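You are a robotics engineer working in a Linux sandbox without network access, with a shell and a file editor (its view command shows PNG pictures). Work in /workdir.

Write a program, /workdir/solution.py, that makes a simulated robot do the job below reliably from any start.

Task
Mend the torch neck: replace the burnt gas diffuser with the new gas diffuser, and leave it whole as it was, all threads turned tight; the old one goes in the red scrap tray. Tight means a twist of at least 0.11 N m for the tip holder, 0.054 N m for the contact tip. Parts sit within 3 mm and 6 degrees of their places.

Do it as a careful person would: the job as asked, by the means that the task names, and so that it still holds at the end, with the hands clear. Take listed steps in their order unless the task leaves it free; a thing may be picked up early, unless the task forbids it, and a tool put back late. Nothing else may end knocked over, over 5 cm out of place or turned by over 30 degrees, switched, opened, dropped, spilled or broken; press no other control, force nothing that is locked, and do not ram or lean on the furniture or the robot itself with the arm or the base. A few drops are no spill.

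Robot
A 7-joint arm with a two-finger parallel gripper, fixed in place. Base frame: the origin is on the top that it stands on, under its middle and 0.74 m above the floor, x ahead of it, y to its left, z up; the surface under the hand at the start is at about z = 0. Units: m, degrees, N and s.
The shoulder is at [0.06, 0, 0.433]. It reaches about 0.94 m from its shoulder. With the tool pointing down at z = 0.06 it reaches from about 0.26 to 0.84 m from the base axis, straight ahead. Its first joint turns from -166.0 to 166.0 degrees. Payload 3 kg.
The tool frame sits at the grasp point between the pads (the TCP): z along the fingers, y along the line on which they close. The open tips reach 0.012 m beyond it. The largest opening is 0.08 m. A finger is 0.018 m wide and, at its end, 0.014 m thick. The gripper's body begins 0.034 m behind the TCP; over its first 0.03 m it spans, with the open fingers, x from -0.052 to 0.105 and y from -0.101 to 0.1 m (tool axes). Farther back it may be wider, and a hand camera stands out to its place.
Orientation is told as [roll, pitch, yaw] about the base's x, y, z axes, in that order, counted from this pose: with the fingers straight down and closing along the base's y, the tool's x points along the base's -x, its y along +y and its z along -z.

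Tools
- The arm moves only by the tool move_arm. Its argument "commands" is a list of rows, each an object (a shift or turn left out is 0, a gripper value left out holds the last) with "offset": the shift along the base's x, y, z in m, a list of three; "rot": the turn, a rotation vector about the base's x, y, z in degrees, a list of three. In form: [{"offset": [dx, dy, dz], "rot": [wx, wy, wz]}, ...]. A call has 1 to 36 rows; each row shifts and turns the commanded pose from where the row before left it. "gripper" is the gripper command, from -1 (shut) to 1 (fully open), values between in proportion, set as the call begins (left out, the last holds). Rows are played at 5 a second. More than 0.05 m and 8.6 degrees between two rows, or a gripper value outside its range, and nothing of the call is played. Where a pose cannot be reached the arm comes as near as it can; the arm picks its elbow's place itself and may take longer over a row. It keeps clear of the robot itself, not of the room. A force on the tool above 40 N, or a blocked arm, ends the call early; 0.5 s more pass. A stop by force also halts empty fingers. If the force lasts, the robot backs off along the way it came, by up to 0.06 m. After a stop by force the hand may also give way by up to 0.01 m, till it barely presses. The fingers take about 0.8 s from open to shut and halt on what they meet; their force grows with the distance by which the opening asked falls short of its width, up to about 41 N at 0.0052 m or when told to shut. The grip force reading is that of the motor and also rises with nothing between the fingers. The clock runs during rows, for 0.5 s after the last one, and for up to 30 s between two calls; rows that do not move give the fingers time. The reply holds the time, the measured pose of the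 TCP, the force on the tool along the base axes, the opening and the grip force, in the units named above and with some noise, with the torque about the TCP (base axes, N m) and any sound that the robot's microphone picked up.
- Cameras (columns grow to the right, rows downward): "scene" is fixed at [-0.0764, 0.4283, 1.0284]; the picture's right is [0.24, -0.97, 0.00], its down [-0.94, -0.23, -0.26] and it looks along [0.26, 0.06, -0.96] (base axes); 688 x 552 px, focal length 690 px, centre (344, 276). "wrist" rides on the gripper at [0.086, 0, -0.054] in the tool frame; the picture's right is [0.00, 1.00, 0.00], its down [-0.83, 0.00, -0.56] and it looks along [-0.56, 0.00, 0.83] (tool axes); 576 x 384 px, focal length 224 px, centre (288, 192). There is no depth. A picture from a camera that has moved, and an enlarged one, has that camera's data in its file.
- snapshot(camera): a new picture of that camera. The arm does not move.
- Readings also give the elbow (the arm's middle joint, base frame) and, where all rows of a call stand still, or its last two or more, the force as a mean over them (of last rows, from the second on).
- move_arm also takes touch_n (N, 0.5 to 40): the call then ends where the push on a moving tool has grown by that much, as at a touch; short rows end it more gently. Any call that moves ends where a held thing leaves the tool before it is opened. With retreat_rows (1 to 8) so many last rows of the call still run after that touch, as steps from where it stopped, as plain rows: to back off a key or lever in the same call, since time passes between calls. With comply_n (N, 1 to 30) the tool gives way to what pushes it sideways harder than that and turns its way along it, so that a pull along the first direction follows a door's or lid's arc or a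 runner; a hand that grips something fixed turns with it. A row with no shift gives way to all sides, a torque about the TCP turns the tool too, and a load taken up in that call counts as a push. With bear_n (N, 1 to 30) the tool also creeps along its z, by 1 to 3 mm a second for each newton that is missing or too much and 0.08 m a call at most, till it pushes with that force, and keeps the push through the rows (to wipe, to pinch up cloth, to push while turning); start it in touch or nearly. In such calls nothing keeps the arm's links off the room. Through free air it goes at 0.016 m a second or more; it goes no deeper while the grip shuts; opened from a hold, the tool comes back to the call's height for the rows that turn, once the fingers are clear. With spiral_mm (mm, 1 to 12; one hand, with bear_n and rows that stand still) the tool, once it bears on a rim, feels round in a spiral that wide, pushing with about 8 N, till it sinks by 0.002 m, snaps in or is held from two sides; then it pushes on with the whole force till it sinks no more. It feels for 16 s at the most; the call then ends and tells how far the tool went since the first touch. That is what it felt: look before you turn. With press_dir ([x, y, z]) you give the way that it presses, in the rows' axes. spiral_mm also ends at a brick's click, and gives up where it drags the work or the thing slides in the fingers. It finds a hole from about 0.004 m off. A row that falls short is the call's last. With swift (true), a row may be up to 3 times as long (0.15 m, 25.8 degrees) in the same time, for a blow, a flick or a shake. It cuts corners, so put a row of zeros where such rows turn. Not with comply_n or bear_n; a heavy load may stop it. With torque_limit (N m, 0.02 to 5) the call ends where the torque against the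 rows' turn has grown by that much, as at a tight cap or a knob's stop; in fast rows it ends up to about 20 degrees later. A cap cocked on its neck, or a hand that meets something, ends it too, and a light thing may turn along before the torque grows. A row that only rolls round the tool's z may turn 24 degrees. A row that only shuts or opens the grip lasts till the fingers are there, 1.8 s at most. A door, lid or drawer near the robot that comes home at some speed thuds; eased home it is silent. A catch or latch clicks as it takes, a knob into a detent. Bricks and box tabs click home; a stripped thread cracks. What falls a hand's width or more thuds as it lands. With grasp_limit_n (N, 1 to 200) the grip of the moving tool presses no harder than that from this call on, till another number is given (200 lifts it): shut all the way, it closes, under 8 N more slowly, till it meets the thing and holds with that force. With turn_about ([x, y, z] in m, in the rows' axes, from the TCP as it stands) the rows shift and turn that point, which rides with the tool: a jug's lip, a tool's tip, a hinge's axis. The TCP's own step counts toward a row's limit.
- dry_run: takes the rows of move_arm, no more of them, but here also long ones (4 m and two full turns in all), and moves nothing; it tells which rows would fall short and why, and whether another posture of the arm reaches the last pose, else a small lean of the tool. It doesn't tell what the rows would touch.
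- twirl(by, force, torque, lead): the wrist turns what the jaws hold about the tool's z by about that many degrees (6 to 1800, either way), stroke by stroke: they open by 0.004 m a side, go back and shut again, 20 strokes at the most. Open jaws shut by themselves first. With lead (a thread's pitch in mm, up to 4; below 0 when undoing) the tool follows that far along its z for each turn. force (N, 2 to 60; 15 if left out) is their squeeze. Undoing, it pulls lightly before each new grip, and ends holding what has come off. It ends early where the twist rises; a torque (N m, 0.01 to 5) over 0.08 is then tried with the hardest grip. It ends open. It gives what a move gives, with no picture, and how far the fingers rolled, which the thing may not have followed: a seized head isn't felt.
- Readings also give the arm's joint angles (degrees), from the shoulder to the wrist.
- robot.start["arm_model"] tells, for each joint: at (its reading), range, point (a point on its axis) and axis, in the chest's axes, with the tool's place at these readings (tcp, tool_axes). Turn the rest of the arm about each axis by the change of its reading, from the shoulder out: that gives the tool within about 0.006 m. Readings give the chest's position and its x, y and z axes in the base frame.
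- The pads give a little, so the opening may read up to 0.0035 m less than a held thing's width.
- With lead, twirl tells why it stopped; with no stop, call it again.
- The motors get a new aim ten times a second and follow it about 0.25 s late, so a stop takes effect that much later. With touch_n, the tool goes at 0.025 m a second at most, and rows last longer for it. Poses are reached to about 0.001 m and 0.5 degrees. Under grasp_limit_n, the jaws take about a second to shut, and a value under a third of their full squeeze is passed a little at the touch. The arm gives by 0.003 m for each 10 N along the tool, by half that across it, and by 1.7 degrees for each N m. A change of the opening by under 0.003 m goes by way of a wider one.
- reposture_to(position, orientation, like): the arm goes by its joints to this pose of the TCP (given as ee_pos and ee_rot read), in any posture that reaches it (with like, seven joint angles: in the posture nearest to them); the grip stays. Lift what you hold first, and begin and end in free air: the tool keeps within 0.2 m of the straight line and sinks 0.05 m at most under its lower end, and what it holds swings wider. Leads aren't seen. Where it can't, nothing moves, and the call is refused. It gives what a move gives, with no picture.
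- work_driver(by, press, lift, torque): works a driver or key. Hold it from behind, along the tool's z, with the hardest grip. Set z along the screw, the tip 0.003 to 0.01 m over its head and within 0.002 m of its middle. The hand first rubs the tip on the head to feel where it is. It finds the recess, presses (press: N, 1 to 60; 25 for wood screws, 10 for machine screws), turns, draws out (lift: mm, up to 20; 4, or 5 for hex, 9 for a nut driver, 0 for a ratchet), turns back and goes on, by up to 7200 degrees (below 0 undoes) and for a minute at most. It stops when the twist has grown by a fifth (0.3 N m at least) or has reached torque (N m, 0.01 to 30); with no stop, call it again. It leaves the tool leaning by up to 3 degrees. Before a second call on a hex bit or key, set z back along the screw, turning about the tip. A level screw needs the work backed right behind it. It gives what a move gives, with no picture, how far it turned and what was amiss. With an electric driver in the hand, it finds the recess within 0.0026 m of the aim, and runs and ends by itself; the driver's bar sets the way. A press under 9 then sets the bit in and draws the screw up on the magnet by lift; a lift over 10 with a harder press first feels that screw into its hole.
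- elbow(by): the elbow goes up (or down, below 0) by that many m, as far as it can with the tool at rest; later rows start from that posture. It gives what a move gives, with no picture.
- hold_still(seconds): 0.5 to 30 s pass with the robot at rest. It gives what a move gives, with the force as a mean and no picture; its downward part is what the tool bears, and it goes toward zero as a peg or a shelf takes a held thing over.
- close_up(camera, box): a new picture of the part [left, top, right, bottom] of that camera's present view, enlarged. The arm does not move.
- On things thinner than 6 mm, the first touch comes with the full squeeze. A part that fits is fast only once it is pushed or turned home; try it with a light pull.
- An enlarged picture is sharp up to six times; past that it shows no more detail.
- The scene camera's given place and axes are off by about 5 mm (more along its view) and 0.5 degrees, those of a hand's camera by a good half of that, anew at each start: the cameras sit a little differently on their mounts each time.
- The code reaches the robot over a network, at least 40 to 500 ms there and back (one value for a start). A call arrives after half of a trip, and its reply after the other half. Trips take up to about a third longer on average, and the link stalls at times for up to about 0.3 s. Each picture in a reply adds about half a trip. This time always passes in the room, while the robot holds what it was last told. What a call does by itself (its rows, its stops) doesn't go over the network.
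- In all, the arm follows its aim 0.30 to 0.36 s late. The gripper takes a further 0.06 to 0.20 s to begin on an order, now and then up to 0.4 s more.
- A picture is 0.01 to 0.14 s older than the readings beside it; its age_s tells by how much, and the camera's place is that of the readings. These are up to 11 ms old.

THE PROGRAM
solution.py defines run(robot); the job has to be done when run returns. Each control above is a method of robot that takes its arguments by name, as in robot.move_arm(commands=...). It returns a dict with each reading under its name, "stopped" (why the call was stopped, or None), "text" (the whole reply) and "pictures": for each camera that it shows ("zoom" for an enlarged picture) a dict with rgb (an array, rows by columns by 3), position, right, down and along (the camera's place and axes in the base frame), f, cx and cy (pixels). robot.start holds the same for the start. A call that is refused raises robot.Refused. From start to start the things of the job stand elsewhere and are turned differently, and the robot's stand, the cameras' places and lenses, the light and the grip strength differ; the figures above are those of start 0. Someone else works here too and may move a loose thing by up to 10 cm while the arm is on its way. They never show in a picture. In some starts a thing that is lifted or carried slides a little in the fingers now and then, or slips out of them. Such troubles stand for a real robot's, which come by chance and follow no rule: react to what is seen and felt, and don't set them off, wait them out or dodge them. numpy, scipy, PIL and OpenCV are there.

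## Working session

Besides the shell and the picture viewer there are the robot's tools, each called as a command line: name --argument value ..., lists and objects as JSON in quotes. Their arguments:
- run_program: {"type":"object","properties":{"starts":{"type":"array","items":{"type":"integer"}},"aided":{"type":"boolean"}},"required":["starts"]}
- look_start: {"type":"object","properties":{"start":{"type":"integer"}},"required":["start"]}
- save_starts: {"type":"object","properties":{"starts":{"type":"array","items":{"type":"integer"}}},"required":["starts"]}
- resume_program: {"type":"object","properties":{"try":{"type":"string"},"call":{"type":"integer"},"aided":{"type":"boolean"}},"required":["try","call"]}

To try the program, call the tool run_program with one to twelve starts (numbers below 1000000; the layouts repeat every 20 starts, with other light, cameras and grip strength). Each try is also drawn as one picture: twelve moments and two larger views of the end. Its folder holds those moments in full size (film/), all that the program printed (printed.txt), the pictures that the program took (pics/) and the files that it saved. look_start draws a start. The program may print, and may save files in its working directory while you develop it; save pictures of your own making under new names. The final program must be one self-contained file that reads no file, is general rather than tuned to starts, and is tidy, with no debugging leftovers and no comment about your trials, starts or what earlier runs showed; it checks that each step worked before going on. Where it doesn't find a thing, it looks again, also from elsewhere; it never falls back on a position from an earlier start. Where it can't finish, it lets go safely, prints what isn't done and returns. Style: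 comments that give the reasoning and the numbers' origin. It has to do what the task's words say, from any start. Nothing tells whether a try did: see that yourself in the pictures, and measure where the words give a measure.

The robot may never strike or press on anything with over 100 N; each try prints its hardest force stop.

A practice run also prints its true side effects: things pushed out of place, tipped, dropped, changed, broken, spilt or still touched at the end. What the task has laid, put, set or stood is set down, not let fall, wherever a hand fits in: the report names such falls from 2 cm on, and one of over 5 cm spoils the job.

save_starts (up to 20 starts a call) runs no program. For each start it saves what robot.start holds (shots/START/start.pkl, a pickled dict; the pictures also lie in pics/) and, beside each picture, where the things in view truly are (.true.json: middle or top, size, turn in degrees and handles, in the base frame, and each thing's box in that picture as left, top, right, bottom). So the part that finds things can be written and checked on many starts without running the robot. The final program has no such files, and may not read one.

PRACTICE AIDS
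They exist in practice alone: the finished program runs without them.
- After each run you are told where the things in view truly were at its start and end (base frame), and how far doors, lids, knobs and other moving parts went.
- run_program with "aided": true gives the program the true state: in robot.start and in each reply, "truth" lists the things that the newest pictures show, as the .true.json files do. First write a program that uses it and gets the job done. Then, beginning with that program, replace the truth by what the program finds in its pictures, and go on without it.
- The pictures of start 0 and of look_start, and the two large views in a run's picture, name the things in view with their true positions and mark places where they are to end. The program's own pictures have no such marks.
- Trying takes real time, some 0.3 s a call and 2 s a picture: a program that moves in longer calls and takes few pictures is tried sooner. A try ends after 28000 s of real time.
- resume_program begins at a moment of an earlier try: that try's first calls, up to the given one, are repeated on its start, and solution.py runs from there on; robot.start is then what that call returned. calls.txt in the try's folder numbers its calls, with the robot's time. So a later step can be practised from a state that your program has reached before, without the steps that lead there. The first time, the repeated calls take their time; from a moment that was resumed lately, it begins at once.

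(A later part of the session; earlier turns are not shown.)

```bash
cd /workdir; cat work/build.sh; wc -l work/src/*; cat work/src/a_head.py work/src/c_arm.py
```

```text
#!/bin/bash
cd /workdir/work/src
cat a_head.py c_arm.py d_room.py b_sight.py b_parts.py e_look.py f_job.py > /workdir/solution.py
for x in "$@"; do cat z_$x.py >> /workdir/solution.py; done
python -c "import ast;ast.parse(open('/workdir/solution.py').read())" && wc -l /workdir/solution.py
python -m pyflakes /workdir/solution.py 2>/dev/null | head
   54 work/src/a_head.py
  125 work/src/b_parts.py
  177 work/src/b_sight.py
  170 work/src/c_arm.py
   93 work/src/d_room.py
  239 work/src/e_look.py
  384 work/src/f_job.py
   82 work/src/z_dev.py
   92 work/src/z_survey.py
 1416 total
"""Mend a torch neck: swap its burnt gas diffuser for the new one."""
from collections import namedtuple
from functools import cached_property, partial
from itertools import islice, product

import cv2
import numpy as np
from scipy.spatial import ConvexHull
from scipy.spatial.transform import Rotation

UP = np.array([0.0, 0.0, 1.0])


class Trouble(Exception):
    """A step did not work; the caller may look again and retry."""


class Slipped(Trouble):
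    """The part has left the fingers."""


class Lost(Trouble):
    """A part is nowhere to be seen."""


def heading(degrees):
    """The level unit vector at this angle from the base's x."""
    return np.array([np.cos(np.radians(degrees)), np.sin(np.radians(degrees)), 0.0])


def bearing(vector):
    return float(np.degrees(np.arctan2(vector[1], vector[0])))


def wrap(degrees):
    return (degrees + 180.0) % 360.0 - 180.0


def unit(vector):
    return vector / np.linalg.norm(vector, axis=-1, keepdims=True)


def at_height(point, z):
    return np.array([point[0], point[1], z], float)


def spin(degrees):
    return Rotation.from_euler('z', degrees, degrees=True).as_matrix()


def box(xs, ys, zs):
    return np.array([(x, y, z) for x in xs for y in ys for z in zs], float)


# ---------------------------------------------------------------- the arm

SHOULDER = np.array([0.06, 0.0, 0.433])
TOOL_DOWN = np.diag([-1.0, 1.0, -1.0])
# From the arm's model: the wrist's centre lies 0.207 m behind the TCP and 0.088 m aside; upper arm and forearm
# are 0.327 and 0.393 m long. The elbow's stops leave 0.20 to 0.72 m between shoulder and wrist; keep inside that.
WRIST_BACK, WRIST_ASIDE, UPPER_ARM, FOREARM = 0.207, 0.088, 0.327, 0.393
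WRIST_NEAREST, WRIST_FARTHEST = 0.235, 0.690
# The last joint reads about (bearing of the TCP - yaw) and runs from -209 to 119 degrees: so yaw - bearing may
# lie in this range, with a reserve for the elbow's swing.
YAW_RANGE = (-105.0, 195.0)
FINGER_REACH = 0.012


class Pose(namedtuple('Pose', 'p yaw pitch')):
    """A place of the TCP with a yaw that counts whole turns, and a lean about the jaws' closing line."""

    @property
    def axes(self):
        return Rotation.from_euler('yz', [self.pitch, self.yaw], degrees=True).as_matrix() @ TOOL_DOWN

    def moved(self, shift):
        return self._replace(p=self.p + shift)

    def towards(self, other, share):
        return Pose(*(a + (b - a) * share for a, b in zip(self, other)))


def arm_points(pose):
    """Wrist centre and elbow for this pose, with the elbow upright."""
    along = pose.axes[:, 2]
    flange = pose.p - WRIST_BACK * along
    out = flange - SHOULDER
    wrist = flange - WRIST_ASIDE * unit(out - (out @ along) * along)
    span = np.linalg.norm(wrist - SHOULDER)
    line = (wrist - SHOULDER) / span
    run = (span ** 2 + UPPER_ARM ** 2 - FOREARM ** 2) / (2 * span)
    rise = np.sqrt(max(UPPER_ARM ** 2 - run ** 2, 0.0))
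    return wrist, SHOULDER + run * line + rise * unit(UP - line[2] * line)


def overreach(pose):
    """How far the wrist lies beyond (+) or short of (-) its comfortable range."""
    span = np.linalg.norm(arm_points(pose)[0] - SHOULDER)
    return span - np.clip(span, WRIST_NEAREST, WRIST_FARTHEST)


def within_reach(pose):
    """The pose, shifted to or from the base as far as the reach needs."""
    outward = heading(bearing(pose.p - SHOULDER))
    for _ in range(8):
        excess = overreach(pose)
        if abs(excess) < 0.0005:
            break
        pose = pose.moved(-excess * outward)
    return pose


def yaws_like(yaw, point, period=360.0):
    """All yaws, equal to this one but for whole periods, that the last joint allows at that point."""
    low, high = bearing(point - SHOULDER) + np.array(YAW_RANGE)
    return np.arange(low + (yaw - low) % period, high, period)


class Arm:
    """Moves the tool and keeps account of the commanded pose, which the robot does not tell."""

    def __init__(self, robot):
        self.robot = robot
        self.reply = robot.start
        self.holding = False
        self.take_over()

    @property
    def axes(self):
        return Rotation.from_euler('xyz', self.reply['ee_rot'], degrees=True).as_matrix() @ TOOL_DOWN

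    @property
    def p(self):
        return np.array(self.reply['ee_pos'], float)

    @property
    def width(self):
        return self.reply['grip_width']

    def take_over(self):
        """After a call that ended early, the commanded pose is where the tool is. The last joint tells which
        whole turn the yaw is in."""
        _, pitch, yaw = self.reply['ee_rot']
        about = bearing(self.p - SHOULDER) - self.reply['joint angles'][6]
        self.aim, self.aim_axes = Pose(self.p, about + wrap(yaw - about), pitch), self.axes
        self.arrivals = 1

    def rows(self, poses):
        rows, p, axes = [], self.aim.p, self.aim_axes
        for pose in poses:
            turn = Rotation.from_matrix(pose.axes @ axes.T).as_rotvec(degrees=True)
            rows.append({'offset': (pose.p - p).tolist(), 'rot': turn.tolist()})
            p, axes = pose.p, pose.axes
        return rows

    def line(self, start, end, step=0.04, turn=8.0):
        """The poses of a straight move, one a row; a row may shift 0.05 m and turn 8.6 degrees at the most."""
        angle = np.hypot(end.yaw - start.yaw, end.pitch - start.pitch)
        count = int(np.ceil(max(np.linalg.norm(end.p - start.p) / step, angle / turn, 1)))
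        return [start.towards(end, (i + 1) / count) for i in range(count)]

    def play(self, poses, **options):
        """Plays the poses; tells whether a touch or a twist ended them early."""
        for first in range(0, len(poses), 36):
            batch = poses[first:first + 36]
            self.reply = self.robot.move_arm(commands=self.rows(batch), **options)
            stop, fell_short = self.reply['stopped'] or '', 'out of reach' in self.reply['text']
            self.aim, self.aim_axes = batch[-1], batch[-1].axes
            if stop or fell_short:
                self.take_over()
            # The thinnest thing gripped is 0.011 m wide, so jaws under 0.006 m are empty.
            if self.holding and (self.width < 0.006 or 'left the tool' in stop):
                self.holding = False
                raise Slipped('it slipped out of the fingers')
            if stop and ('touch_n' in options or 'torque_limit' in options or 'bear_n' in options):
                return True
            if stop or fell_short:
                raise Trouble(stop or 'the arm fell short')
        return False

    def go(self, pose, step=0.04, turn=8.0, rest=0, **options):
        return self.play(self.line(self.aim, pose, step, turn) + [pose] * rest, **options)

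    def shift(self, dz, **options):
        return self.go(self.aim.moved(dz * UP), **options)

    def arrive(self, path):
        """Plays a path through free air. The tool then rests within some 0.5 mm of its command, on either side:
        the mean of these misses is the error of the account."""
        self.play(path + path[-1:])
        self.arrivals += 1
        self.aim = self.aim.moved((self.p - self.aim.p) / min(self.arrivals, 10))

    def open(self, width):
        self.holding = False
        self.play([self.aim], gripper=float(np.clip(width / 0.04 - 1, -1, 1)))

    def shut(self):
        """Jaws that meet a fixed part may jolt the tool into a force stop; they are then told once more."""
        try:
            self.play([self.aim], gripper=-1.0)
        except Trouble:
            self.play([self.aim], gripper=-1.0)

    def can_play(self, poses):
        """Asks the robot whether a path is within its joints' range and clear of its own body."""
        picked = [poses[i] for i in np.unique(np.linspace(0, len(poses) - 1, 30).round().astype(int))]
        try:
            return 'fall short' not in self.robot.dry_run(commands=self.rows(picked))['text']
        except self.robot.Refused:
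            return False

    def reposture(self, pose):
        """Goes by the joints to a pose high over the bench, with the elbow upright; tells whether it could."""
        turn = bearing(pose.p - SHOULDER)
        try:
            self.reply = self.robot.reposture_to(position=pose.p.tolist(), orientation=[0, pose.pitch, wrap(pose.yaw)],
                                                 like=[turn, 0, 0, 110, 0, 70, turn - pose.yaw])
        except self.robot.Refused:
            return False
        self.take_over()
        return True
```

```bash
cd /workdir; cat work/src/d_room.py work/src/b_sight.py
```

```text
# ---------------------------------------------------------------- keeping clear

class Solid:
    """A convex obstacle."""

    def __init__(self, corners):
        self.planes = np.unique(ConvexHull(corners).equations.round(6), axis=0)
        self.top = corners[:, 2].max()

    def distance(self, points):
        """Distance outside the solid; at its edges it comes out somewhat too small, which is the safe side."""
        return (points @ self.planes[:, :3].T + self.planes[:, 3]).max(axis=-1)


def placed(corners, origin, yaw):
    return corners @ spin(yaw).T + at_height(origin, 0.0)


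# The robot's pedestal with its foot and its post, as measured in the scene pictures.
PEDESTAL = [Solid(box((-0.18, 0.155), (-0.135, 0.225), (0.0, 0.1))),
            Solid(box((-0.1, 0.14), (-0.1, 0.1), (0.1, 0.5))),
            Solid(box((-0.19, -0.11), (0.14, 0.22), (0.1, 1.2)))]


def grid(xs, ys, zs, step=0.014):
    """Points that fill a box."""
    return box(*(np.linspace(a, b, int(np.ceil(abs(b - a) / step)) + 1) for a, b in (xs, ys, zs)))


# The hand in tool axes, from the robot's description: the palm, the camera on its arm, and the wrist behind.
HAND = np.vstack([grid((-0.052, 0.035), (-0.101, 0.101), (-0.034, -0.034)),
                  grid((-0.052, 0.035), (-0.101, 0.101), (-0.065, -0.1), 0.035),
                  grid((0.035, 0.11), (-0.022, 0.022), (-0.034, -0.076)),
                  grid((-0.06, 0.06), (-0.06, 0.06), (-0.13, -0.25), 0.04)])


def finger_points(opening):
    """The fingers in tool axes: 0.018 m wide, 0.014 m thick at their ends and twice that at the palm."""
    inner = opening / 2
    finger = np.vstack([grid((-0.009, 0.009), (inner, inner + 0.014), (FINGER_REACH, -0.008), 0.009),
                        grid((-0.011, 0.011), (inner + 0.004, inner + 0.022), (-0.02, -0.02), 0.009),
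                        grid((-0.011, 0.011), (inner + 0.008, inner + 0.028), (-0.03, -0.03), 0.009)])
    return np.vstack([finger, finger * [1, -1, 1]])


def forearm_points(pose):
    """The underside of wrist and forearm: 0.06 m thick about their axis, and bulging to 0.11 m at the sides."""
    wrist, elbow = arm_points(pose)
    side = heading(bearing(wrist - SHOULDER) + 90)
    return np.array([wrist + (elbow - wrist) * share + side * aside - UP * (0.06 if abs(aside) < 0.1 else 0.03)
                     for share in np.arange(-0.15, 0.6, 0.05) for aside in np.linspace(-0.11, 0.11, 9)])


def gap(points, solids):
    return min((solid.distance(points).min() for solid in solids), default=1.0)


def hand_gap(pose, solids):
    """The least distance of palm, camera and forearm from the bench and the solids."""
    hand = HAND @ pose.axes.T + pose.p
    return min(hand[:, 2].min(), gap(hand, solids + PEDESTAL), gap(forearm_points(pose), solids))


def finger_gap(pose, opening, solids):
    return gap(finger_points(opening) @ pose.axes.T + pose.p, solids + PEDESTAL)


def route(arm, goal, solids, load):
    """Up, across and down to the goal, at the lowest height where hand and load (points in tool axes) stay
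    0.015 m clear, or as clear as they are at the path's ends."""
    def clearance(pose):
        ends = np.vstack([finger_points(arm.width), load]) @ pose.axes.T + pose.p
        return min(hand_gap(pose, solids), ends[:, 2].min(), gap(ends, solids + PEDESTAL))

    start = arm.aim
    wanted = min(0.015, clearance(start), clearance(goal)) - 0.001
    for height in np.arange(min(start.p[2], goal.p[2]), 0.5, 0.02):
        corners = [start] + [end._replace(p=at_height(end.p, max(height, end.p[2]))) for end in (start, goal)]
        corners = [a for a, b in zip(corners, [None] + corners) if b is None or differ(a, b)]
        corners += [goal] * differ(corners[-1], goal)
        legs = list(zip(corners, corners[1:]))
        if all(clearance(within_reach(pose)) >= wanted for a, b in legs for pose in arm.line(a, b, 0.02)):
            path = [start]
            for pose in [within_reach(pose) for a, b in legs for pose in arm.line(a, b)][:-1] + [goal]:
                path += arm.line(path[-1], pose, 0.048, 8.2)
            return path[1:]
    return None


def differ(a, b):
    return bool(np.linalg.norm(a.p - b.p) > 1e-5 or abs(a.yaw - b.yaw) + abs(a.pitch - b.pitch) > 1e-3)


# ---------------------------------------------------------------- pictures

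class Picture:
    """A picture with its camera. The offset corrects the camera's place; the hand's hulls mark what it hides."""

    def __init__(self, data, offset=0.0, hand=()):
        self.eye = np.array(data['position'], float) + offset
        self.basis = np.array([data['right'], data['down'], data['along']], float)
        self.focal = data['f']
        self.centre = np.array([data['cx'], data['cy']]) - 0.5
        # Logarithms turn light and colour cast into constants; the 6 keeps the grain of dark places down.
        self.log = np.log(np.asarray(data['rgb'], np.float32) + 6)
        self.size = np.array(self.log.shape[1::-1])
        self.visible = np.ones(self.log.shape[:2], np.float32)
        for points in hand:
            cv2.fillConvexPoly(self.visible, cv2.convexHull(self.pixels(points).round().astype(np.int32)), 0.0)
        self.edge_fields = {}

    def pixels(self, points):
        local = (points - self.eye) @ self.basis.T
        return self.centre + self.focal * local[..., :2] / np.maximum(local[..., 2:], 0.005)

    def read(self, image, pixels):
        """The image's values at these pixels, 0 beyond its border."""
        flat = np.resize(pixels.astype(np.float32), (pixels.size // 2000 + 1, 1000, 2))
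        values = cv2.remap(image, flat, None, cv2.INTER_LINEAR).reshape(-1, *image.shape[2:])
        return values[:pixels.size // 2].reshape(*pixels.shape[:-1], *image.shape[2:])

    def at(self, image, points):
        return self.read(image, self.pixels(points))

    @cached_property
    def colours(self):
        """Masks of the things' colours, told from the bench's own green so that light and cast drop out."""
        red, green, blue = cv2.split(cv2.GaussianBlur(self.log, (0, 0), 0.7))
        tints = np.dstack([red - green, blue - green, (red + green + blue) / 3])
        # A cast trades red for blue and leaves their sum, which is about -0.14 on the bench and 0 on grey things.
        greenish = (abs(tints[..., 0] + tints[..., 1] + 0.15) < 0.06) & (abs(tints[..., 0] - tints[..., 1]) < 0.35)
        red, blue, light = cv2.split(tints - (np.median(tints[greenish], axis=0) if greenish.any() else 0))
        # Measured (red, blue): plate (-0.3, 0.14), rack (0.27, -0.28), tray (1.2, 0.05), paper (0.12, 0.02).
        # Each bound lies about halfway between such a colour and its neighbour's.
        masks = {'teal': (red < -0.13) & (blue > 0.06) & (blue < 0.3) & (blue < -0.75 * red),
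                 'tan': (red > 0.15) & (red < 0.5) & (blue < -0.14),
                 'red': (red > 0.55) & (blue > -0.15),
                 'white': (abs(red - 0.13) < 0.1) & (abs(blue - 0.02) < 0.11) & (light > 0.2),
                 'bench': (abs(red) < 0.08) & (abs(blue) < 0.07) & (red + blue < 0.08) & (abs(light + 0.1) < 0.5)}
        return {name: mask * self.visible for name, mask in masks.items()}

    def near(self, colour, pixels):
        """A mask of the places within so many pixels of that colour."""
        return cv2.dilate(self.colours[colour], np.ones((2 * int(pixels) + 1,) * 2))

    @cached_property
    def specks(self):
        """A mask of what is small and stands out from its surroundings by 15 % in some colour."""
        grey = (self.log * 45).astype(np.uint8)
        odd = cv2.absdiff(grey, cv2.medianBlur(grey, 31)).max(axis=2) > 0.15 * 45
        return cv2.morphologyEx(odd * self.visible, cv2.MORPH_CLOSE, np.ones((9, 9)))

    def edges(self, blur):
        """The edges as vectors at twice their angle, so that dark-to-light and light-to-dark count alike.
        Their length nears 1 for steps of well over 8 % in brightness."""
        blur = round(max(blur, 0.6), 1)
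        if blur not in self.edge_fields:
            down, right = np.gradient(cv2.GaussianBlur(self.log, (0, 0), blur), axis=(0, 1))
            field = np.dstack([(right ** 2 - down ** 2).mean(axis=2), (2 * right * down).mean(axis=2)])
            field *= 2 * np.pi * (blur ** 2 + 0.5)
            step = np.sqrt(np.linalg.norm(field, axis=2)) + 1e-6
            self.edge_fields[blur] = field * (self.visible / (step * (step + 0.08)))[..., None]
        return self.edge_fields[blur]


def climb(score, seeds, steps, rounds=9):
    """The best-scoring pose near the seeds: the best are tried a step to each side, ever fewer of them and with
    ever smaller steps. The score also gets the step's share of the first, to blur by."""
    around = np.array(list(product((0, -1, 1), repeat=len(steps)))) * np.array(steps)
    poses = np.asarray(seeds, float)
    for share in 0.65 ** np.arange(rounds + 1):
        values = np.concatenate([score(poses[i:i + 3000], share) for i in range(0, len(poses), 3000)])
        best = poses[np.argsort(-values)[:4 + int(60 * share ** 2)]]
        poses = np.unique((best[:, None] + around * share).reshape(-1, len(steps)), axis=0)
    return best[0], float(values.max())


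def patch(middle, reach, step):
    """Level places (x, y) that fill a circle."""
    line = np.arange(-(reach // step), reach // step + 1) * step
    places = np.stack(np.meshgrid(line, line), axis=-1).reshape(-1, 2)
    return places[np.linalg.norm(places, axis=1) <= reach] + middle[:2]


def with_yaws(places, step):
    yaws = np.arange(0, 360, step)
    return np.column_stack([np.repeat(places, len(yaws), axis=0), np.tile(yaws, len(places))])


# ---------------------------------------------------------------- the things on the bench

def rim(xs, ys, z, out):
    """Points along a level rectangle's sides, that much outside of it."""
    (x0, x1), (y0, y1) = xs, ys
    return np.vstack([grid(xs, (y, y), (z, z), (x1 - x0) / 12) for y in (y0 - out, y1 + out)] +
                     [grid((x, x), ys, (z, z), (y1 - y0) / 8) for x in (x0 - out, x1 + out)])


def sloped(points):
    """Lays level points onto the leaflet's face, which rises 0.26 m over 0.147 m."""
    return np.column_stack([points[:, 0], np.outer(points[:, 1], unit(np.array([0.147, 0.26])))])


class Fixture:
    """A thing known by a coloured rectangular face; all sizes are measured in the pictures."""

    def __init__(self, colour, xs, ys, heights, bodies, lay=lambda points: points, marks=None):
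        self.colour, self.bodies, self.marks = colour, bodies, marks
        self.step = min(np.ptp(ys) / 6, 0.03)
        self.inside, self.outside = (
            lay(np.vstack([rim(xs, ys, z, side * self.step * 0.5 ** i) for z in heights for i in range(4)]))
            for side in (-1, 1))
        self.middle = self.inside.mean(axis=0)

    def score(self, pictures, poses, share):
        """For the share of the outline where the colour ends; against, where it goes on or bench lies inside."""
        def world(points):
            level = (points[:, 0] + 1j * points[:, 1]) * np.exp(1j * np.radians(poses[:, 2:]))
            return np.dstack([level.real + poses[:, :1], level.imag + poses[:, 1:2], 0 * level.real + points[:, 2]])

        inside, outside = world(self.inside), world(self.outside)
        total = 0.0
        for picture in pictures:
            own, pale, bench = (picture.colours[name] for name in (self.colour, 'white', 'bench'))
            within = picture.at(np.dstack([own, bench]), inside)
            beyond = picture.at(picture.visible - np.maximum(1.5 * own, pale), outside)
            outline = (within[..., 0] * beyond).mean(axis=1)
            if self.marks:
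                colour, points = self.marks
                outline *= 0.2 + 0.8 * picture.at(picture.near(colour, 2 + 12 * share), world(points)).mean(axis=1)
            total += outline - within[..., 1].mean(axis=1) / 4
        return total

    def refine(self, pictures, seeds):
        return climb(partial(self.score, pictures), seeds, [self.step, self.step, 6.0], 10)

    def find(self, pictures, middle, reach):
        """Place and yaw of the best match within reach, and its score: up to about 1 for each picture."""
        places = patch(middle, reach, self.step)
        points = np.column_stack([places, np.full(len(places), self.middle[2])])
        seen = sum(picture.at(picture.near(self.colour, 15), points) for picture in pictures)
        seeds = with_yaws(places[seen > 0.5], 10)
        if not len(seeds):
            return None, 0.0
        shift = complex(*self.middle[:2]) * np.exp(1j * np.radians(seeds[:, 2]))
        return self.refine(pictures, seeds - np.column_stack([shift.real, shift.imag, 0 * shift.real]))

    def solids(self, pose):
        return [Solid(placed(body, pose, pose[2])) for body in self.bodies]


# The torch's frame has its origin under the upright stem and x towards the clamp, whose top is white.
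TORCH = Fixture('teal', (-0.0405, 0.1375), (-0.044, 0.044), [0.006],
                [box((-0.0405, 0.1375), (-0.044, 0.044), (0, 0.006)),
                 box((0.05, 0.14), (-0.027, 0.027), (0, 0.06)),
                 box((-0.014, 0.055), (-0.014, 0.014), (0, 0.085)),
                 box((-0.009, 0.009), (-0.009, 0.009), (0, 0.1)),
                 box((-0.005, 0.005), (-0.005, 0.005), (0, 0.136))],
                marks=('white', grid((0.058, 0.083), (-0.02, 0.02), (0.055, 0.055))))
RACK = Fixture('tan', (-0.145, 0.145), (-0.035, 0.035), [0.014], [box((-0.145, 0.145), (-0.035, 0.035), (0, 0.014))])
TRAY = Fixture('red', (-0.065, 0.065), (-0.048, 0.048), [0.0, 0.03],
               [box((x, x + 0.005), (-0.048, 0.048), (0, 0.03)) for x in (-0.065, 0.06)] +
               [box((-0.065, 0.065), (y, y + 0.005), (0, 0.03)) for y in (-0.048, 0.043)])
# Floor and wall are as pale as the leaflet, but lack its teal drawings.
LEAFLET = Fixture('white', (-0.21, 0.21), (0.0, 0.3), [0.0],
                  [np.vstack([box((-0.21, 0.21), (0, 0.193), (0,)), box((-0.21, 0.21), (0.14, 0.153), (0.265,))])],
                  sloped, ('teal', sloped(np.vstack([box((0.12, 0.155, 0.19), (0.052, 0.085), (0,)),
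                                                     [(0.065, 0.042, 0), (-0.127, 0.188, 0)]]))))
```

```bash
cd /workdir; cat work/src/b_parts.py work/src/e_look.py
```

```text
# ---------------------------------------------------------------- the torch's parts

Sighting = namedtuple('Sighting', 'score foot axis')


class Part:
    """A turned part. Its profile is a list of (radius, height over its foot), as measured in enlarged pictures;
    seat is its foot's height on the torch, grip the TCP's height over its foot, width what the jaws then read.
    Lying, it is gripped lying_grip from its foot; set down with up to steady degrees of tilt, it rights itself."""

    def __init__(self, name, profile, bores, seat, grip, width, lying_grip, steady):
        self.name, self.seat, self.grip, self.width = name, seat, grip, width
        self.lying_grip, self.steady = lying_grip, steady
        self.radius, self.height = np.max(profile, axis=0)
        self.foot, self.axis = None, UP
        # Samples along the sides: radius, height, slope, length, left or right.
        flanks = []
        for (r0, z0), (r1, z1) in zip(profile, profile[1:]):
            count = int(np.ceil((z1 - z0) / 0.004))
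            flanks += [(r0 + (r1 - r0) * share, z0 + (z1 - z0) * share, (r1 - r0) / (z1 - z0), (z1 - z0) / count, side)
                       for share in (np.arange(count) + 0.5) / max(count, 1) for side in (-1, 1)]
        self.flanks = np.array(flanks).T
        # Samples round the end faces: radius, height, angle, the way the face looks, whether it is a bore.
        circles = [(*profile[0], -1, 0), (*profile[-1], 1, 0), (bores[0], 0, -1, 1), (bores[1], self.height, 1, 1)]
        self.circles = np.array([(r, z, angle, facing, bore) for r, z, facing, bore in circles if r
                                 for angle in np.linspace(-np.pi, np.pi, 20, endpoint=False) + np.pi / 20]).T

    def outline(self, feet, axes, eye):
        """For each pose, the part's edges as seen from the eye: short strokes (middles, vectors), none if hidden."""
        high = ((eye - feet) * axes).sum(axis=1, keepdims=True)
        aside = eye - feet - high * axes
        far = np.linalg.norm(aside, axis=1, keepdims=True) + 1e-9
        frame = np.stack([aside / far, np.cross(axes, aside / far), axes], axis=1)
        # A side shows as an edge where its tangent plane passes through the eye.
        r, z, slope, length, side = self.flanks
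        cos = (r + slope * (high - z)) / far
        sin = side * np.sqrt(np.clip(1 - cos ** 2, 0, 1))
        middles = [np.dstack([r * cos, r * sin, z + 0 * cos])]
        strokes = [np.dstack([slope * cos, slope * sin, 1 + 0 * cos]) * (length * (abs(cos) < 1))[..., None]]
        r, z, angle, facing, bore = self.circles
        cos, sin = np.cos(angle), np.sin(angle)
        shown = (facing * (high - z) > 0.2 * far) | ((bore == 0) & (cos * far > r))
        middles.append(np.column_stack([r * cos, r * sin, z]) + 0 * far[..., None])
        strokes.append(np.column_stack([-sin, cos, 0 * r]) * (r * np.pi / 10 * shown)[..., None])
        return feet[:, None] + np.hstack(middles) @ frame, np.hstack(strokes) @ frame

    def match(self, picture, feet, axes, blur):
        """How well the picture's edges run along the outline: about 0 in clutter, 0.5 to 0.8 on the part."""
        middles, strokes = self.outline(feet, axes + 0 * feet, picture.eye)
        pixels = picture.pixels(middles)
        strokes = (picture.pixels(middles + strokes) - pixels) @ np.array([1, 1j])
        length = abs(strokes) + 1e-9
        edges = picture.read(picture.edges(blur), pixels) @ np.array([1, 1j])
        return -(edges.conj() * strokes ** 2 / length).real.sum(axis=1) / length.sum(axis=1)

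    def resting(self, poses, floor):
        """Feet and axes for poses on the floor: (x, y) stands, (x, y, yaw) lies with its middle there."""
        places = np.column_stack([poses[:, :2], floor(poses[:, :2])])
        if poses.shape[1] == 2:
            return places, UP + 0 * places
        axes = np.column_stack([np.cos(np.radians(poses[:, 2])), np.sin(np.radians(poses[:, 2])), 0 * poses[:, 2]])
        return places + self.radius * UP - axes * self.height / 2, axes

    def fit(self, picture, middle, reach, floor, lying=False):
        """The best match within reach of that place, standing or lying on the floor (a height for each place)."""
        sharp = picture.focal / np.linalg.norm(middle - picture.eye)
        seeds, steps = patch(middle, reach, 0.002), [0.002, 0.002]
        if lying:
            turn = 180 / round(self.height / 0.003 + 6)
            seeds, steps = with_yaws(patch(middle, reach, 0.003), turn), [0.003, 0.003, turn]
        pose, score = climb(lambda poses, share: self.match(picture, *self.resting(poses, floor),
                                                            sharp * max(0.0012 * share, 0.00025)), seeds, steps)
        (foot,), (axis,) = self.resting(pose[None], floor)
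        return Sighting(score, foot, axis)

    def fit_freely(self, picture, foot, axis=UP):
        """The best match near a fair guess, with the distance from the camera free too: the size tells it."""
        ray = unit(foot + self.height * axis - picture.eye)
        across = unit(np.cross(ray, picture.basis[1]))
        ways = np.array([across, np.cross(ray, across), ray])
        sharp = picture.focal / np.linalg.norm(foot - picture.eye)
        shift, score = climb(lambda shifts, share: self.match(picture, foot + shifts @ ways, axis,
                                                              sharp * max(0.0008 * share, 0.00025)),
                             np.zeros((1, 3)), [0.001, 0.001, 0.005])
        return Sighting(score, foot + shift @ ways, axis)

    def suspects(self, picture, middle, reach, floor):
        """The places in a wide picture that look most like the part, each 0.02 m from the others."""
        places = patch(middle, reach, 0.003)
        feet = np.column_stack([places, floor(places)])
        found = []
        for rise, turns in ((self.height, None), (self.radius, 20 if self.height < 0.03 else 10)):
            poses = places[picture.at(picture.specks, feet + rise * UP) > 0.5]
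            poses = with_yaws(poses, turns) if turns else poses
            found += [np.column_stack([some[:, :2], self.match(picture, *self.resting(some, floor), 0.8)])
                      for some in np.array_split(poses, len(poses) // 3000 + 1) if len(some)]
        found = np.vstack(found + [np.zeros((0, 3))])
        while len(found):
            best = found[found[:, 2].argmax()]
            yield at_height(best, floor(best[None, :2])[0]), best[2]
            found = found[np.linalg.norm(found[:, :2] - best[:2], axis=1) > 0.02]

    def points(self, foot, axis):
        """Points on a cylinder round the part."""
        across = unit(np.cross(axis, (0.6, 0.8, 0.01)))
        return np.array([foot + z * axis + self.radius * (np.cos(a) * across + np.sin(a) * np.cross(axis, across))
                         for z in np.linspace(0, self.height, 2 + int(self.height / 0.015))
                         for a in np.arange(8) * np.pi / 4])


def torch_parts():
    """Nozzle, tip holder with its contact tip, spatter ring, burnt diffuser, new diffuser. The fingertips stay
    0.0015 m clear of what a short part stands on, and the palm 0.006 m clear of a long part's top. The steady tilt
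    is about half of that at which the part would topple."""
    nozzle = [(0.0133, 0.0), (0.0133, 0.069), (0.0105, 0.097)]
    holder = [(0.0086, 0.0), (0.0086, 0.023), (0.0058, 0.026), (0.0058, 0.047), (0.003, 0.0532)]
    ring = [(0.0095, 0.0), (0.0095, 0.0086), (0.0088, 0.0092)]
    diffuser = [(0.0094, 0.0), (0.0094, 0.0158)]
    return (Part('nozzle', nozzle, (0.0105, 0.0082), 0.084, 0.070, 0.0263, 0.068, 5),
            Part('tip holder', holder, (0.005, 0), 0.125, 0.026, 0.0168, 0.043, 10),
            Part('spatter ring', ring, (0.0072, 0.0072), 0.116, 0.0135, 0.018, 0.0045, 30),
            Part('burnt diffuser', diffuser, (0.007, 0.007), 0.1, 0.014, 0.018, 0.008, 25),
            Part('new diffuser', diffuser, (0.007, 0.007), 0.1, 0.014, 0.018, 0.008, 25))


# ---------------------------------------------------------------- knowing what is where

STEM_TOP = 0.136
# The hand's camera looks 34 degrees off the fingers: with that lean it looks straight down.
CAMERA_LEAN = 34.0
# From 0.44 m it takes in 1.1 by 0.7 m of bench, and the fingers pass 0.12 m over the leaflet.
OVERVIEW_HEIGHT = 0.44
# With a part's top this far beyond the TCP, all of it shows above the fingers.
VIEW_GAP = 0.045
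# Parts score 0.65 to 0.8 close up and clutter under 0.45.
GOOD_MATCH, SURE_MATCH = 0.5, 0.65


class Workplace:
    """The robot's knowledge of the bench, and its ways of looking and of getting about."""

    def __init__(self, robot):
        self.robot, self.arm = robot, Arm(robot)
        self.parts = self.nozzle, self.holder, self.ring, self.burnt, self.new = torch_parts()
        self.places = {}
        self.overviews = []
        self.load = np.zeros((1, 3))
        self.camera = (np.array(robot.start['pictures']['wrist']['position']) - self.arm.p) @ self.arm.axes
        self.camera_error = np.zeros(3)

    @property
    def torch(self):
        return at_height(self.places[TORCH], 0.0)

    def covers(self, fixture, places, half_sizes):
        if fixture not in self.places:
            return np.zeros(len(places), bool)
        pose = self.places[fixture]
        local = (places[:, :2] - pose[:2]) @ spin(pose[2])[:2, :2] - fixture.middle[:2]
        return (abs(local) < half_sizes).all(axis=1)

    def floor(self, places):
        """The height on which a part at these places rests: bench, rack, torch plate or the tray's floor."""
        return np.max([height * self.covers(fixture, places, half_sizes) for fixture, half_sizes, height in
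                       ((RACK, (0.145, 0.035), 0.014), (TORCH, (0.089, 0.044), 0.006), (TRAY, (0.06, 0.043), 0.004))],
                      axis=0)

    def on_torch(self, part):
        return part.foot is not None and part.foot[2] > 0.07

    def solids(self, without=None):
        solids = [solid for fixture, pose in self.places.items() for solid in fixture.solids(pose)]
        return solids + [Solid(part.points(part.foot, part.axis)) for part in self.parts
                         if part.foot is not None and part is not without]

    # ---- getting about

    def straighten(self, point, yaw):
        """Brings the hand high up on the way to that point, with the elbow upright. Beside the robot's post the
        joints find no way; then the hand first goes in steps towards the goal, as straight as the post allows."""
        arm = self.arm
        goal = within_reach(Pose(at_height(unit(at_height(point, 0)) * 0.4, OVERVIEW_HEIGHT), yaw, 0.0))
        arm.go(within_reach(arm.aim._replace(p=at_height(arm.aim.p, max(arm.aim.p[2], OVERVIEW_HEIGHT)))))
        for _ in range(5):
            if arm.reposture(goal):
                return
            steps = (arm.line(arm.aim, arm.aim.moved(0.1 * heading(bearing(goal.p - arm.p) + turn)))
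                     for turn in (0, 30, -30, 60, -60))
            arm.play(next(filter(arm.can_play, steps), []))

    def approach(self, options, lead_in=lambda pose: pose):
        """Of the options (cost, pose), takes the cheapest that the arm can get to, and goes as far as its lead-in.
        If the joints allow none from here, the arm first straightens its posture, high over the bench."""
        arm, solids = self.arm, self.solids()
        poses = [pose for _, pose in sorted(options, key=lambda option: option[0])][:30]
        for fresh_posture in (False, True) if poses else ():
            if fresh_posture:
                self.straighten(poses[0].p, bearing(poses[0].p))
            for pose in poses:
                path = route(arm, lead_in(pose), solids, self.load)
                if path and arm.can_play(path + arm.line(path[-1], pose)):
                    arm.arrive(path)
                    return pose
        raise Trouble('the hand cannot get there')

    def turning_cost(self, yaw):
        return abs(yaw - self.arm.aim.yaw) / 50

    # ---- looking

    def hand_picture(self, data):
        arm = self.arm
        fingers = finger_points(arm.width)
        hand = [fingers[fingers[:, 1] > 0], fingers[fingers[:, 1] < 0], box((-0.05, 0.02), (-0.1, 0.1), (-0.04,))]
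        return Picture(data, arm.axes @ self.camera_error, [points @ arm.axes.T + arm.p for points in hand])

    def snap(self):
        return self.hand_picture(self.robot.snapshot(camera='wrist')['pictures']['wrist'])

    def enlarge(self, wide, point, reach):
        """The surroundings of a point in the present view, enlarged; past six times there is no more detail."""
        half = min(max(reach * wide.focal / np.linalg.norm(point - wide.eye), wide.size[1] / 12), wide.size[1] / 2 - 1)
        middle = np.clip(wide.pixels(point), half, wide.size - half)
        corners = [int(value) for value in (*(middle - half), *(middle + half))]
        return self.hand_picture(self.robot.close_up(camera='wrist', box=corners)['pictures']['zoom'])

    def overview(self, point, turn=0.0):
        """A picture straight down on that point, with the hand turned by about so much from its present yaw."""
        options = []
        for yaw in yaws_like(0, point, 15):
            pose = Pose(at_height(point, OVERVIEW_HEIGHT), yaw, CAMERA_LEAN)
            pose = pose.moved(-pose.axes @ self.camera)
            reached = within_reach(pose)
            miss = abs(abs(wrap(yaw - self.arm.aim.yaw)) - turn) / 50 + 20 * np.linalg.norm(reached.p - pose.p)
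            if hand_gap(reached, self.solids()) > 0.03:
                options.append((miss + self.turning_cost(yaw) / 10, reached))
        self.approach(options)
        return self.snap()

    def viewpoints(self, middle):
        """Places and turns of the hand for overviews: over that point both ways round, as the fingers hide a
        part of each picture, and then to its four sides."""
        sides = [(middle + 0.2 * heading(bearing(middle) + angle), 0) for angle in (180, 0, 90, 270)]
        return [(middle, 0), (middle, 150)] + sides

    def find_torch(self):
        """The scene camera gives a first guess unless the arm is in its way; the hand's camera has to confirm it."""
        ahead = bearing(self.arm.p)
        scene = self.robot.start['pictures']['scene']
        for turn in (0, 0, -45, 45, -90, 90):
            guess, score = TORCH.find([Picture(scene)], np.zeros(3), 0.9)
            point = at_height(guess, 0) if score > 0.3 and turn == 0 else 0.35 * heading(ahead + turn)
            self.straighten(point, bearing(point))
            pose, score = TORCH.find([self.overview(point)], point, 0.6)
            if score > 0.4:
                self.places[TORCH] = pose
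                return
            scene = self.robot.snapshot(camera='scene')['pictures']['scene']
        raise Trouble('the torch is not to be seen')

    def survey(self):
        """Finds torch, tray, rack and leaflet. Seen whole, each scores 0.4 to 0.7 a picture; look-alikes under 0.15."""
        self.find_torch()
        for number, (point, turn) in enumerate(self.viewpoints(self.torch)):
            self.overviews.append((self.overview(point, turn), self.arm.axes))
            if number > 0:
                for fixture in (TORCH, TRAY, RACK, LEAFLET):
                    pose, score = fixture.find([picture for picture, _ in self.overviews], self.torch, 0.6)
                    if score > 0.3:
                        self.places[fixture] = pose
                if len(self.places) == 4:
                    break
        if TRAY not in self.places:
            raise Trouble('the scrap tray is not to be seen')
        self.nozzle.foot = at_height(self.torch, self.nozzle.seat)
        self.calibrate()

    def calibrate(self):
        """Looks at the nozzle from three sides. The camera's error turns with the hand and the torch does not,
        which tells both; the nozzle's size in the pictures tells the error in height."""
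        nozzle, looks = self.nozzle, []
        for turn in (-45, 45, 135, 0, 90, 180):
            self.approach([(0, Pose(at_height(self.torch, nozzle.seat + nozzle.height + VIEW_GAP),
                                    bearing(self.torch) + turn, 0.0))])
            picture = self.enlarge(self.snap(), nozzle.foot + 0.065 * UP, 0.05)
            seen = nozzle.fit_freely(picture, nozzle.fit(picture, nozzle.foot, 0.02, level(nozzle.seat)).foot)
            if seen.score > GOOD_MATCH:
                looks.append((picture, self.arm.axes, seen.foot))
            if len(looks) == 3:
                break
        else:
            raise Trouble('the nozzle is not to be seen on the torch')
        height = np.mean([foot[2] for _, _, foot in looks])
        feet = [nozzle.fit(picture, foot, 0.003, level(height)).foot for picture, _, foot in looks]
        system = np.vstack([np.hstack([np.eye(3)[:, :2], -axes]) for _, axes, _ in looks])
        answer = np.linalg.lstsq(system, np.concatenate(feet - nozzle.seat * UP), rcond=None)[0]
        self.camera_error = answer[2:]
        for picture, axes in self.overviews:
            picture.eye += axes @ self.camera_error
        for fixture in self.places:
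            self.places[fixture] = fixture.refine([picture for picture, _ in self.overviews], [self.places[fixture]])[0]
        self.places[TORCH][:2] = answer[:2]
        for part in self.parts[:4]:
            part.foot = at_height(self.torch, part.seat)

    def look_at_torch(self, part):
        """Sees whether that part is on the torch, and how high; a second look is from another side."""
        top = max(STEM_TOP, part.seat + part.height)
        feet = self.torch + np.arange(part.seat - 0.02, top, 0.0002)[:, None] * UP
        for turn in (0, 90):
            self.approach([(abs(abs(yaw - self.arm.aim.yaw) - turn), Pose(at_height(self.torch, top + VIEW_GAP), yaw, 0.0))
                           for yaw in yaws_like(self.arm.aim.yaw, self.torch, 30)])
            picture = self.enlarge(self.snap(), at_height(self.torch, part.seat + part.height * 0.65), 0.03 + part.height / 4)
            scores = part.match(picture, feet, UP, 2.0)
            foot = feet[scores.argmax()]
            # Lower than its seat, the outline has only found the part beneath.
            if scores.max() > 0.4 and foot[2] > part.seat - 0.003:
                part.foot, part.axis = foot, UP
                return True
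        part.foot = None
        return False

    def recognise(self, part, wide, places):
        """Enlarges these places on the bench in turn, until the part is seen for sure, and takes its pose from the
        best match; tells whether there was a good one."""
        best = Sighting(GOOD_MATCH, None, UP)
        for place in places:
            picture = self.enlarge(wide, place + part.height / 2 * UP, 0.027 + part.height / 2)
            for lying in (False, True):
                best = max(best, part.fit(picture, place, 0.012, self.floor, lying), key=lambda seen: seen.score)
            if best.score > SURE_MATCH:
                break
        _, part.foot, part.axis = best
        return part.foot is not None

    def spot(self, part, wide, middle, reach):
        """Tries the six likeliest places of a wide picture, leaving out those that other things hide."""
        solids = self.solids(part) + PEDESTAL
        ground = sum(wide.near(colour, 12) for colour in ('bench', 'teal', 'red'))

        def in_the_open(place):
            ray = (wide.eye - place) / (wide.eye - place)[2]
            return wide.at(ground, place[None])[0] and gap(place + np.arange(0.004, 0.27, 0.004)[:, None] * ray, solids) > 0

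        places = (place for place, score in part.suspects(wide, middle, reach, self.floor) if score > 0.3 and in_the_open(place))
        return self.recognise(part, wide, islice(places, 6))

    def search(self, part, near):
        """Looks for a part that is not where it was: on the torch, if it was lost there, and then from above."""
        if part.foot is None and np.linalg.norm((near - self.torch)[:2]) < 0.02 and near[2] > 0.05:
            if self.look_at_torch(part):
                return
        part.foot = None
        for point, turn in self.viewpoints(at_height(near, 0.0)):
            wide = self.overview(point, turn)
            if self.spot(part, wide, point, 0.2) or self.spot(part, wide, point, 0.5):
                return
        raise Lost(f'the {part.name} is not to be seen')


def level(height):
    return lambda places: np.full(len(places), height)
```

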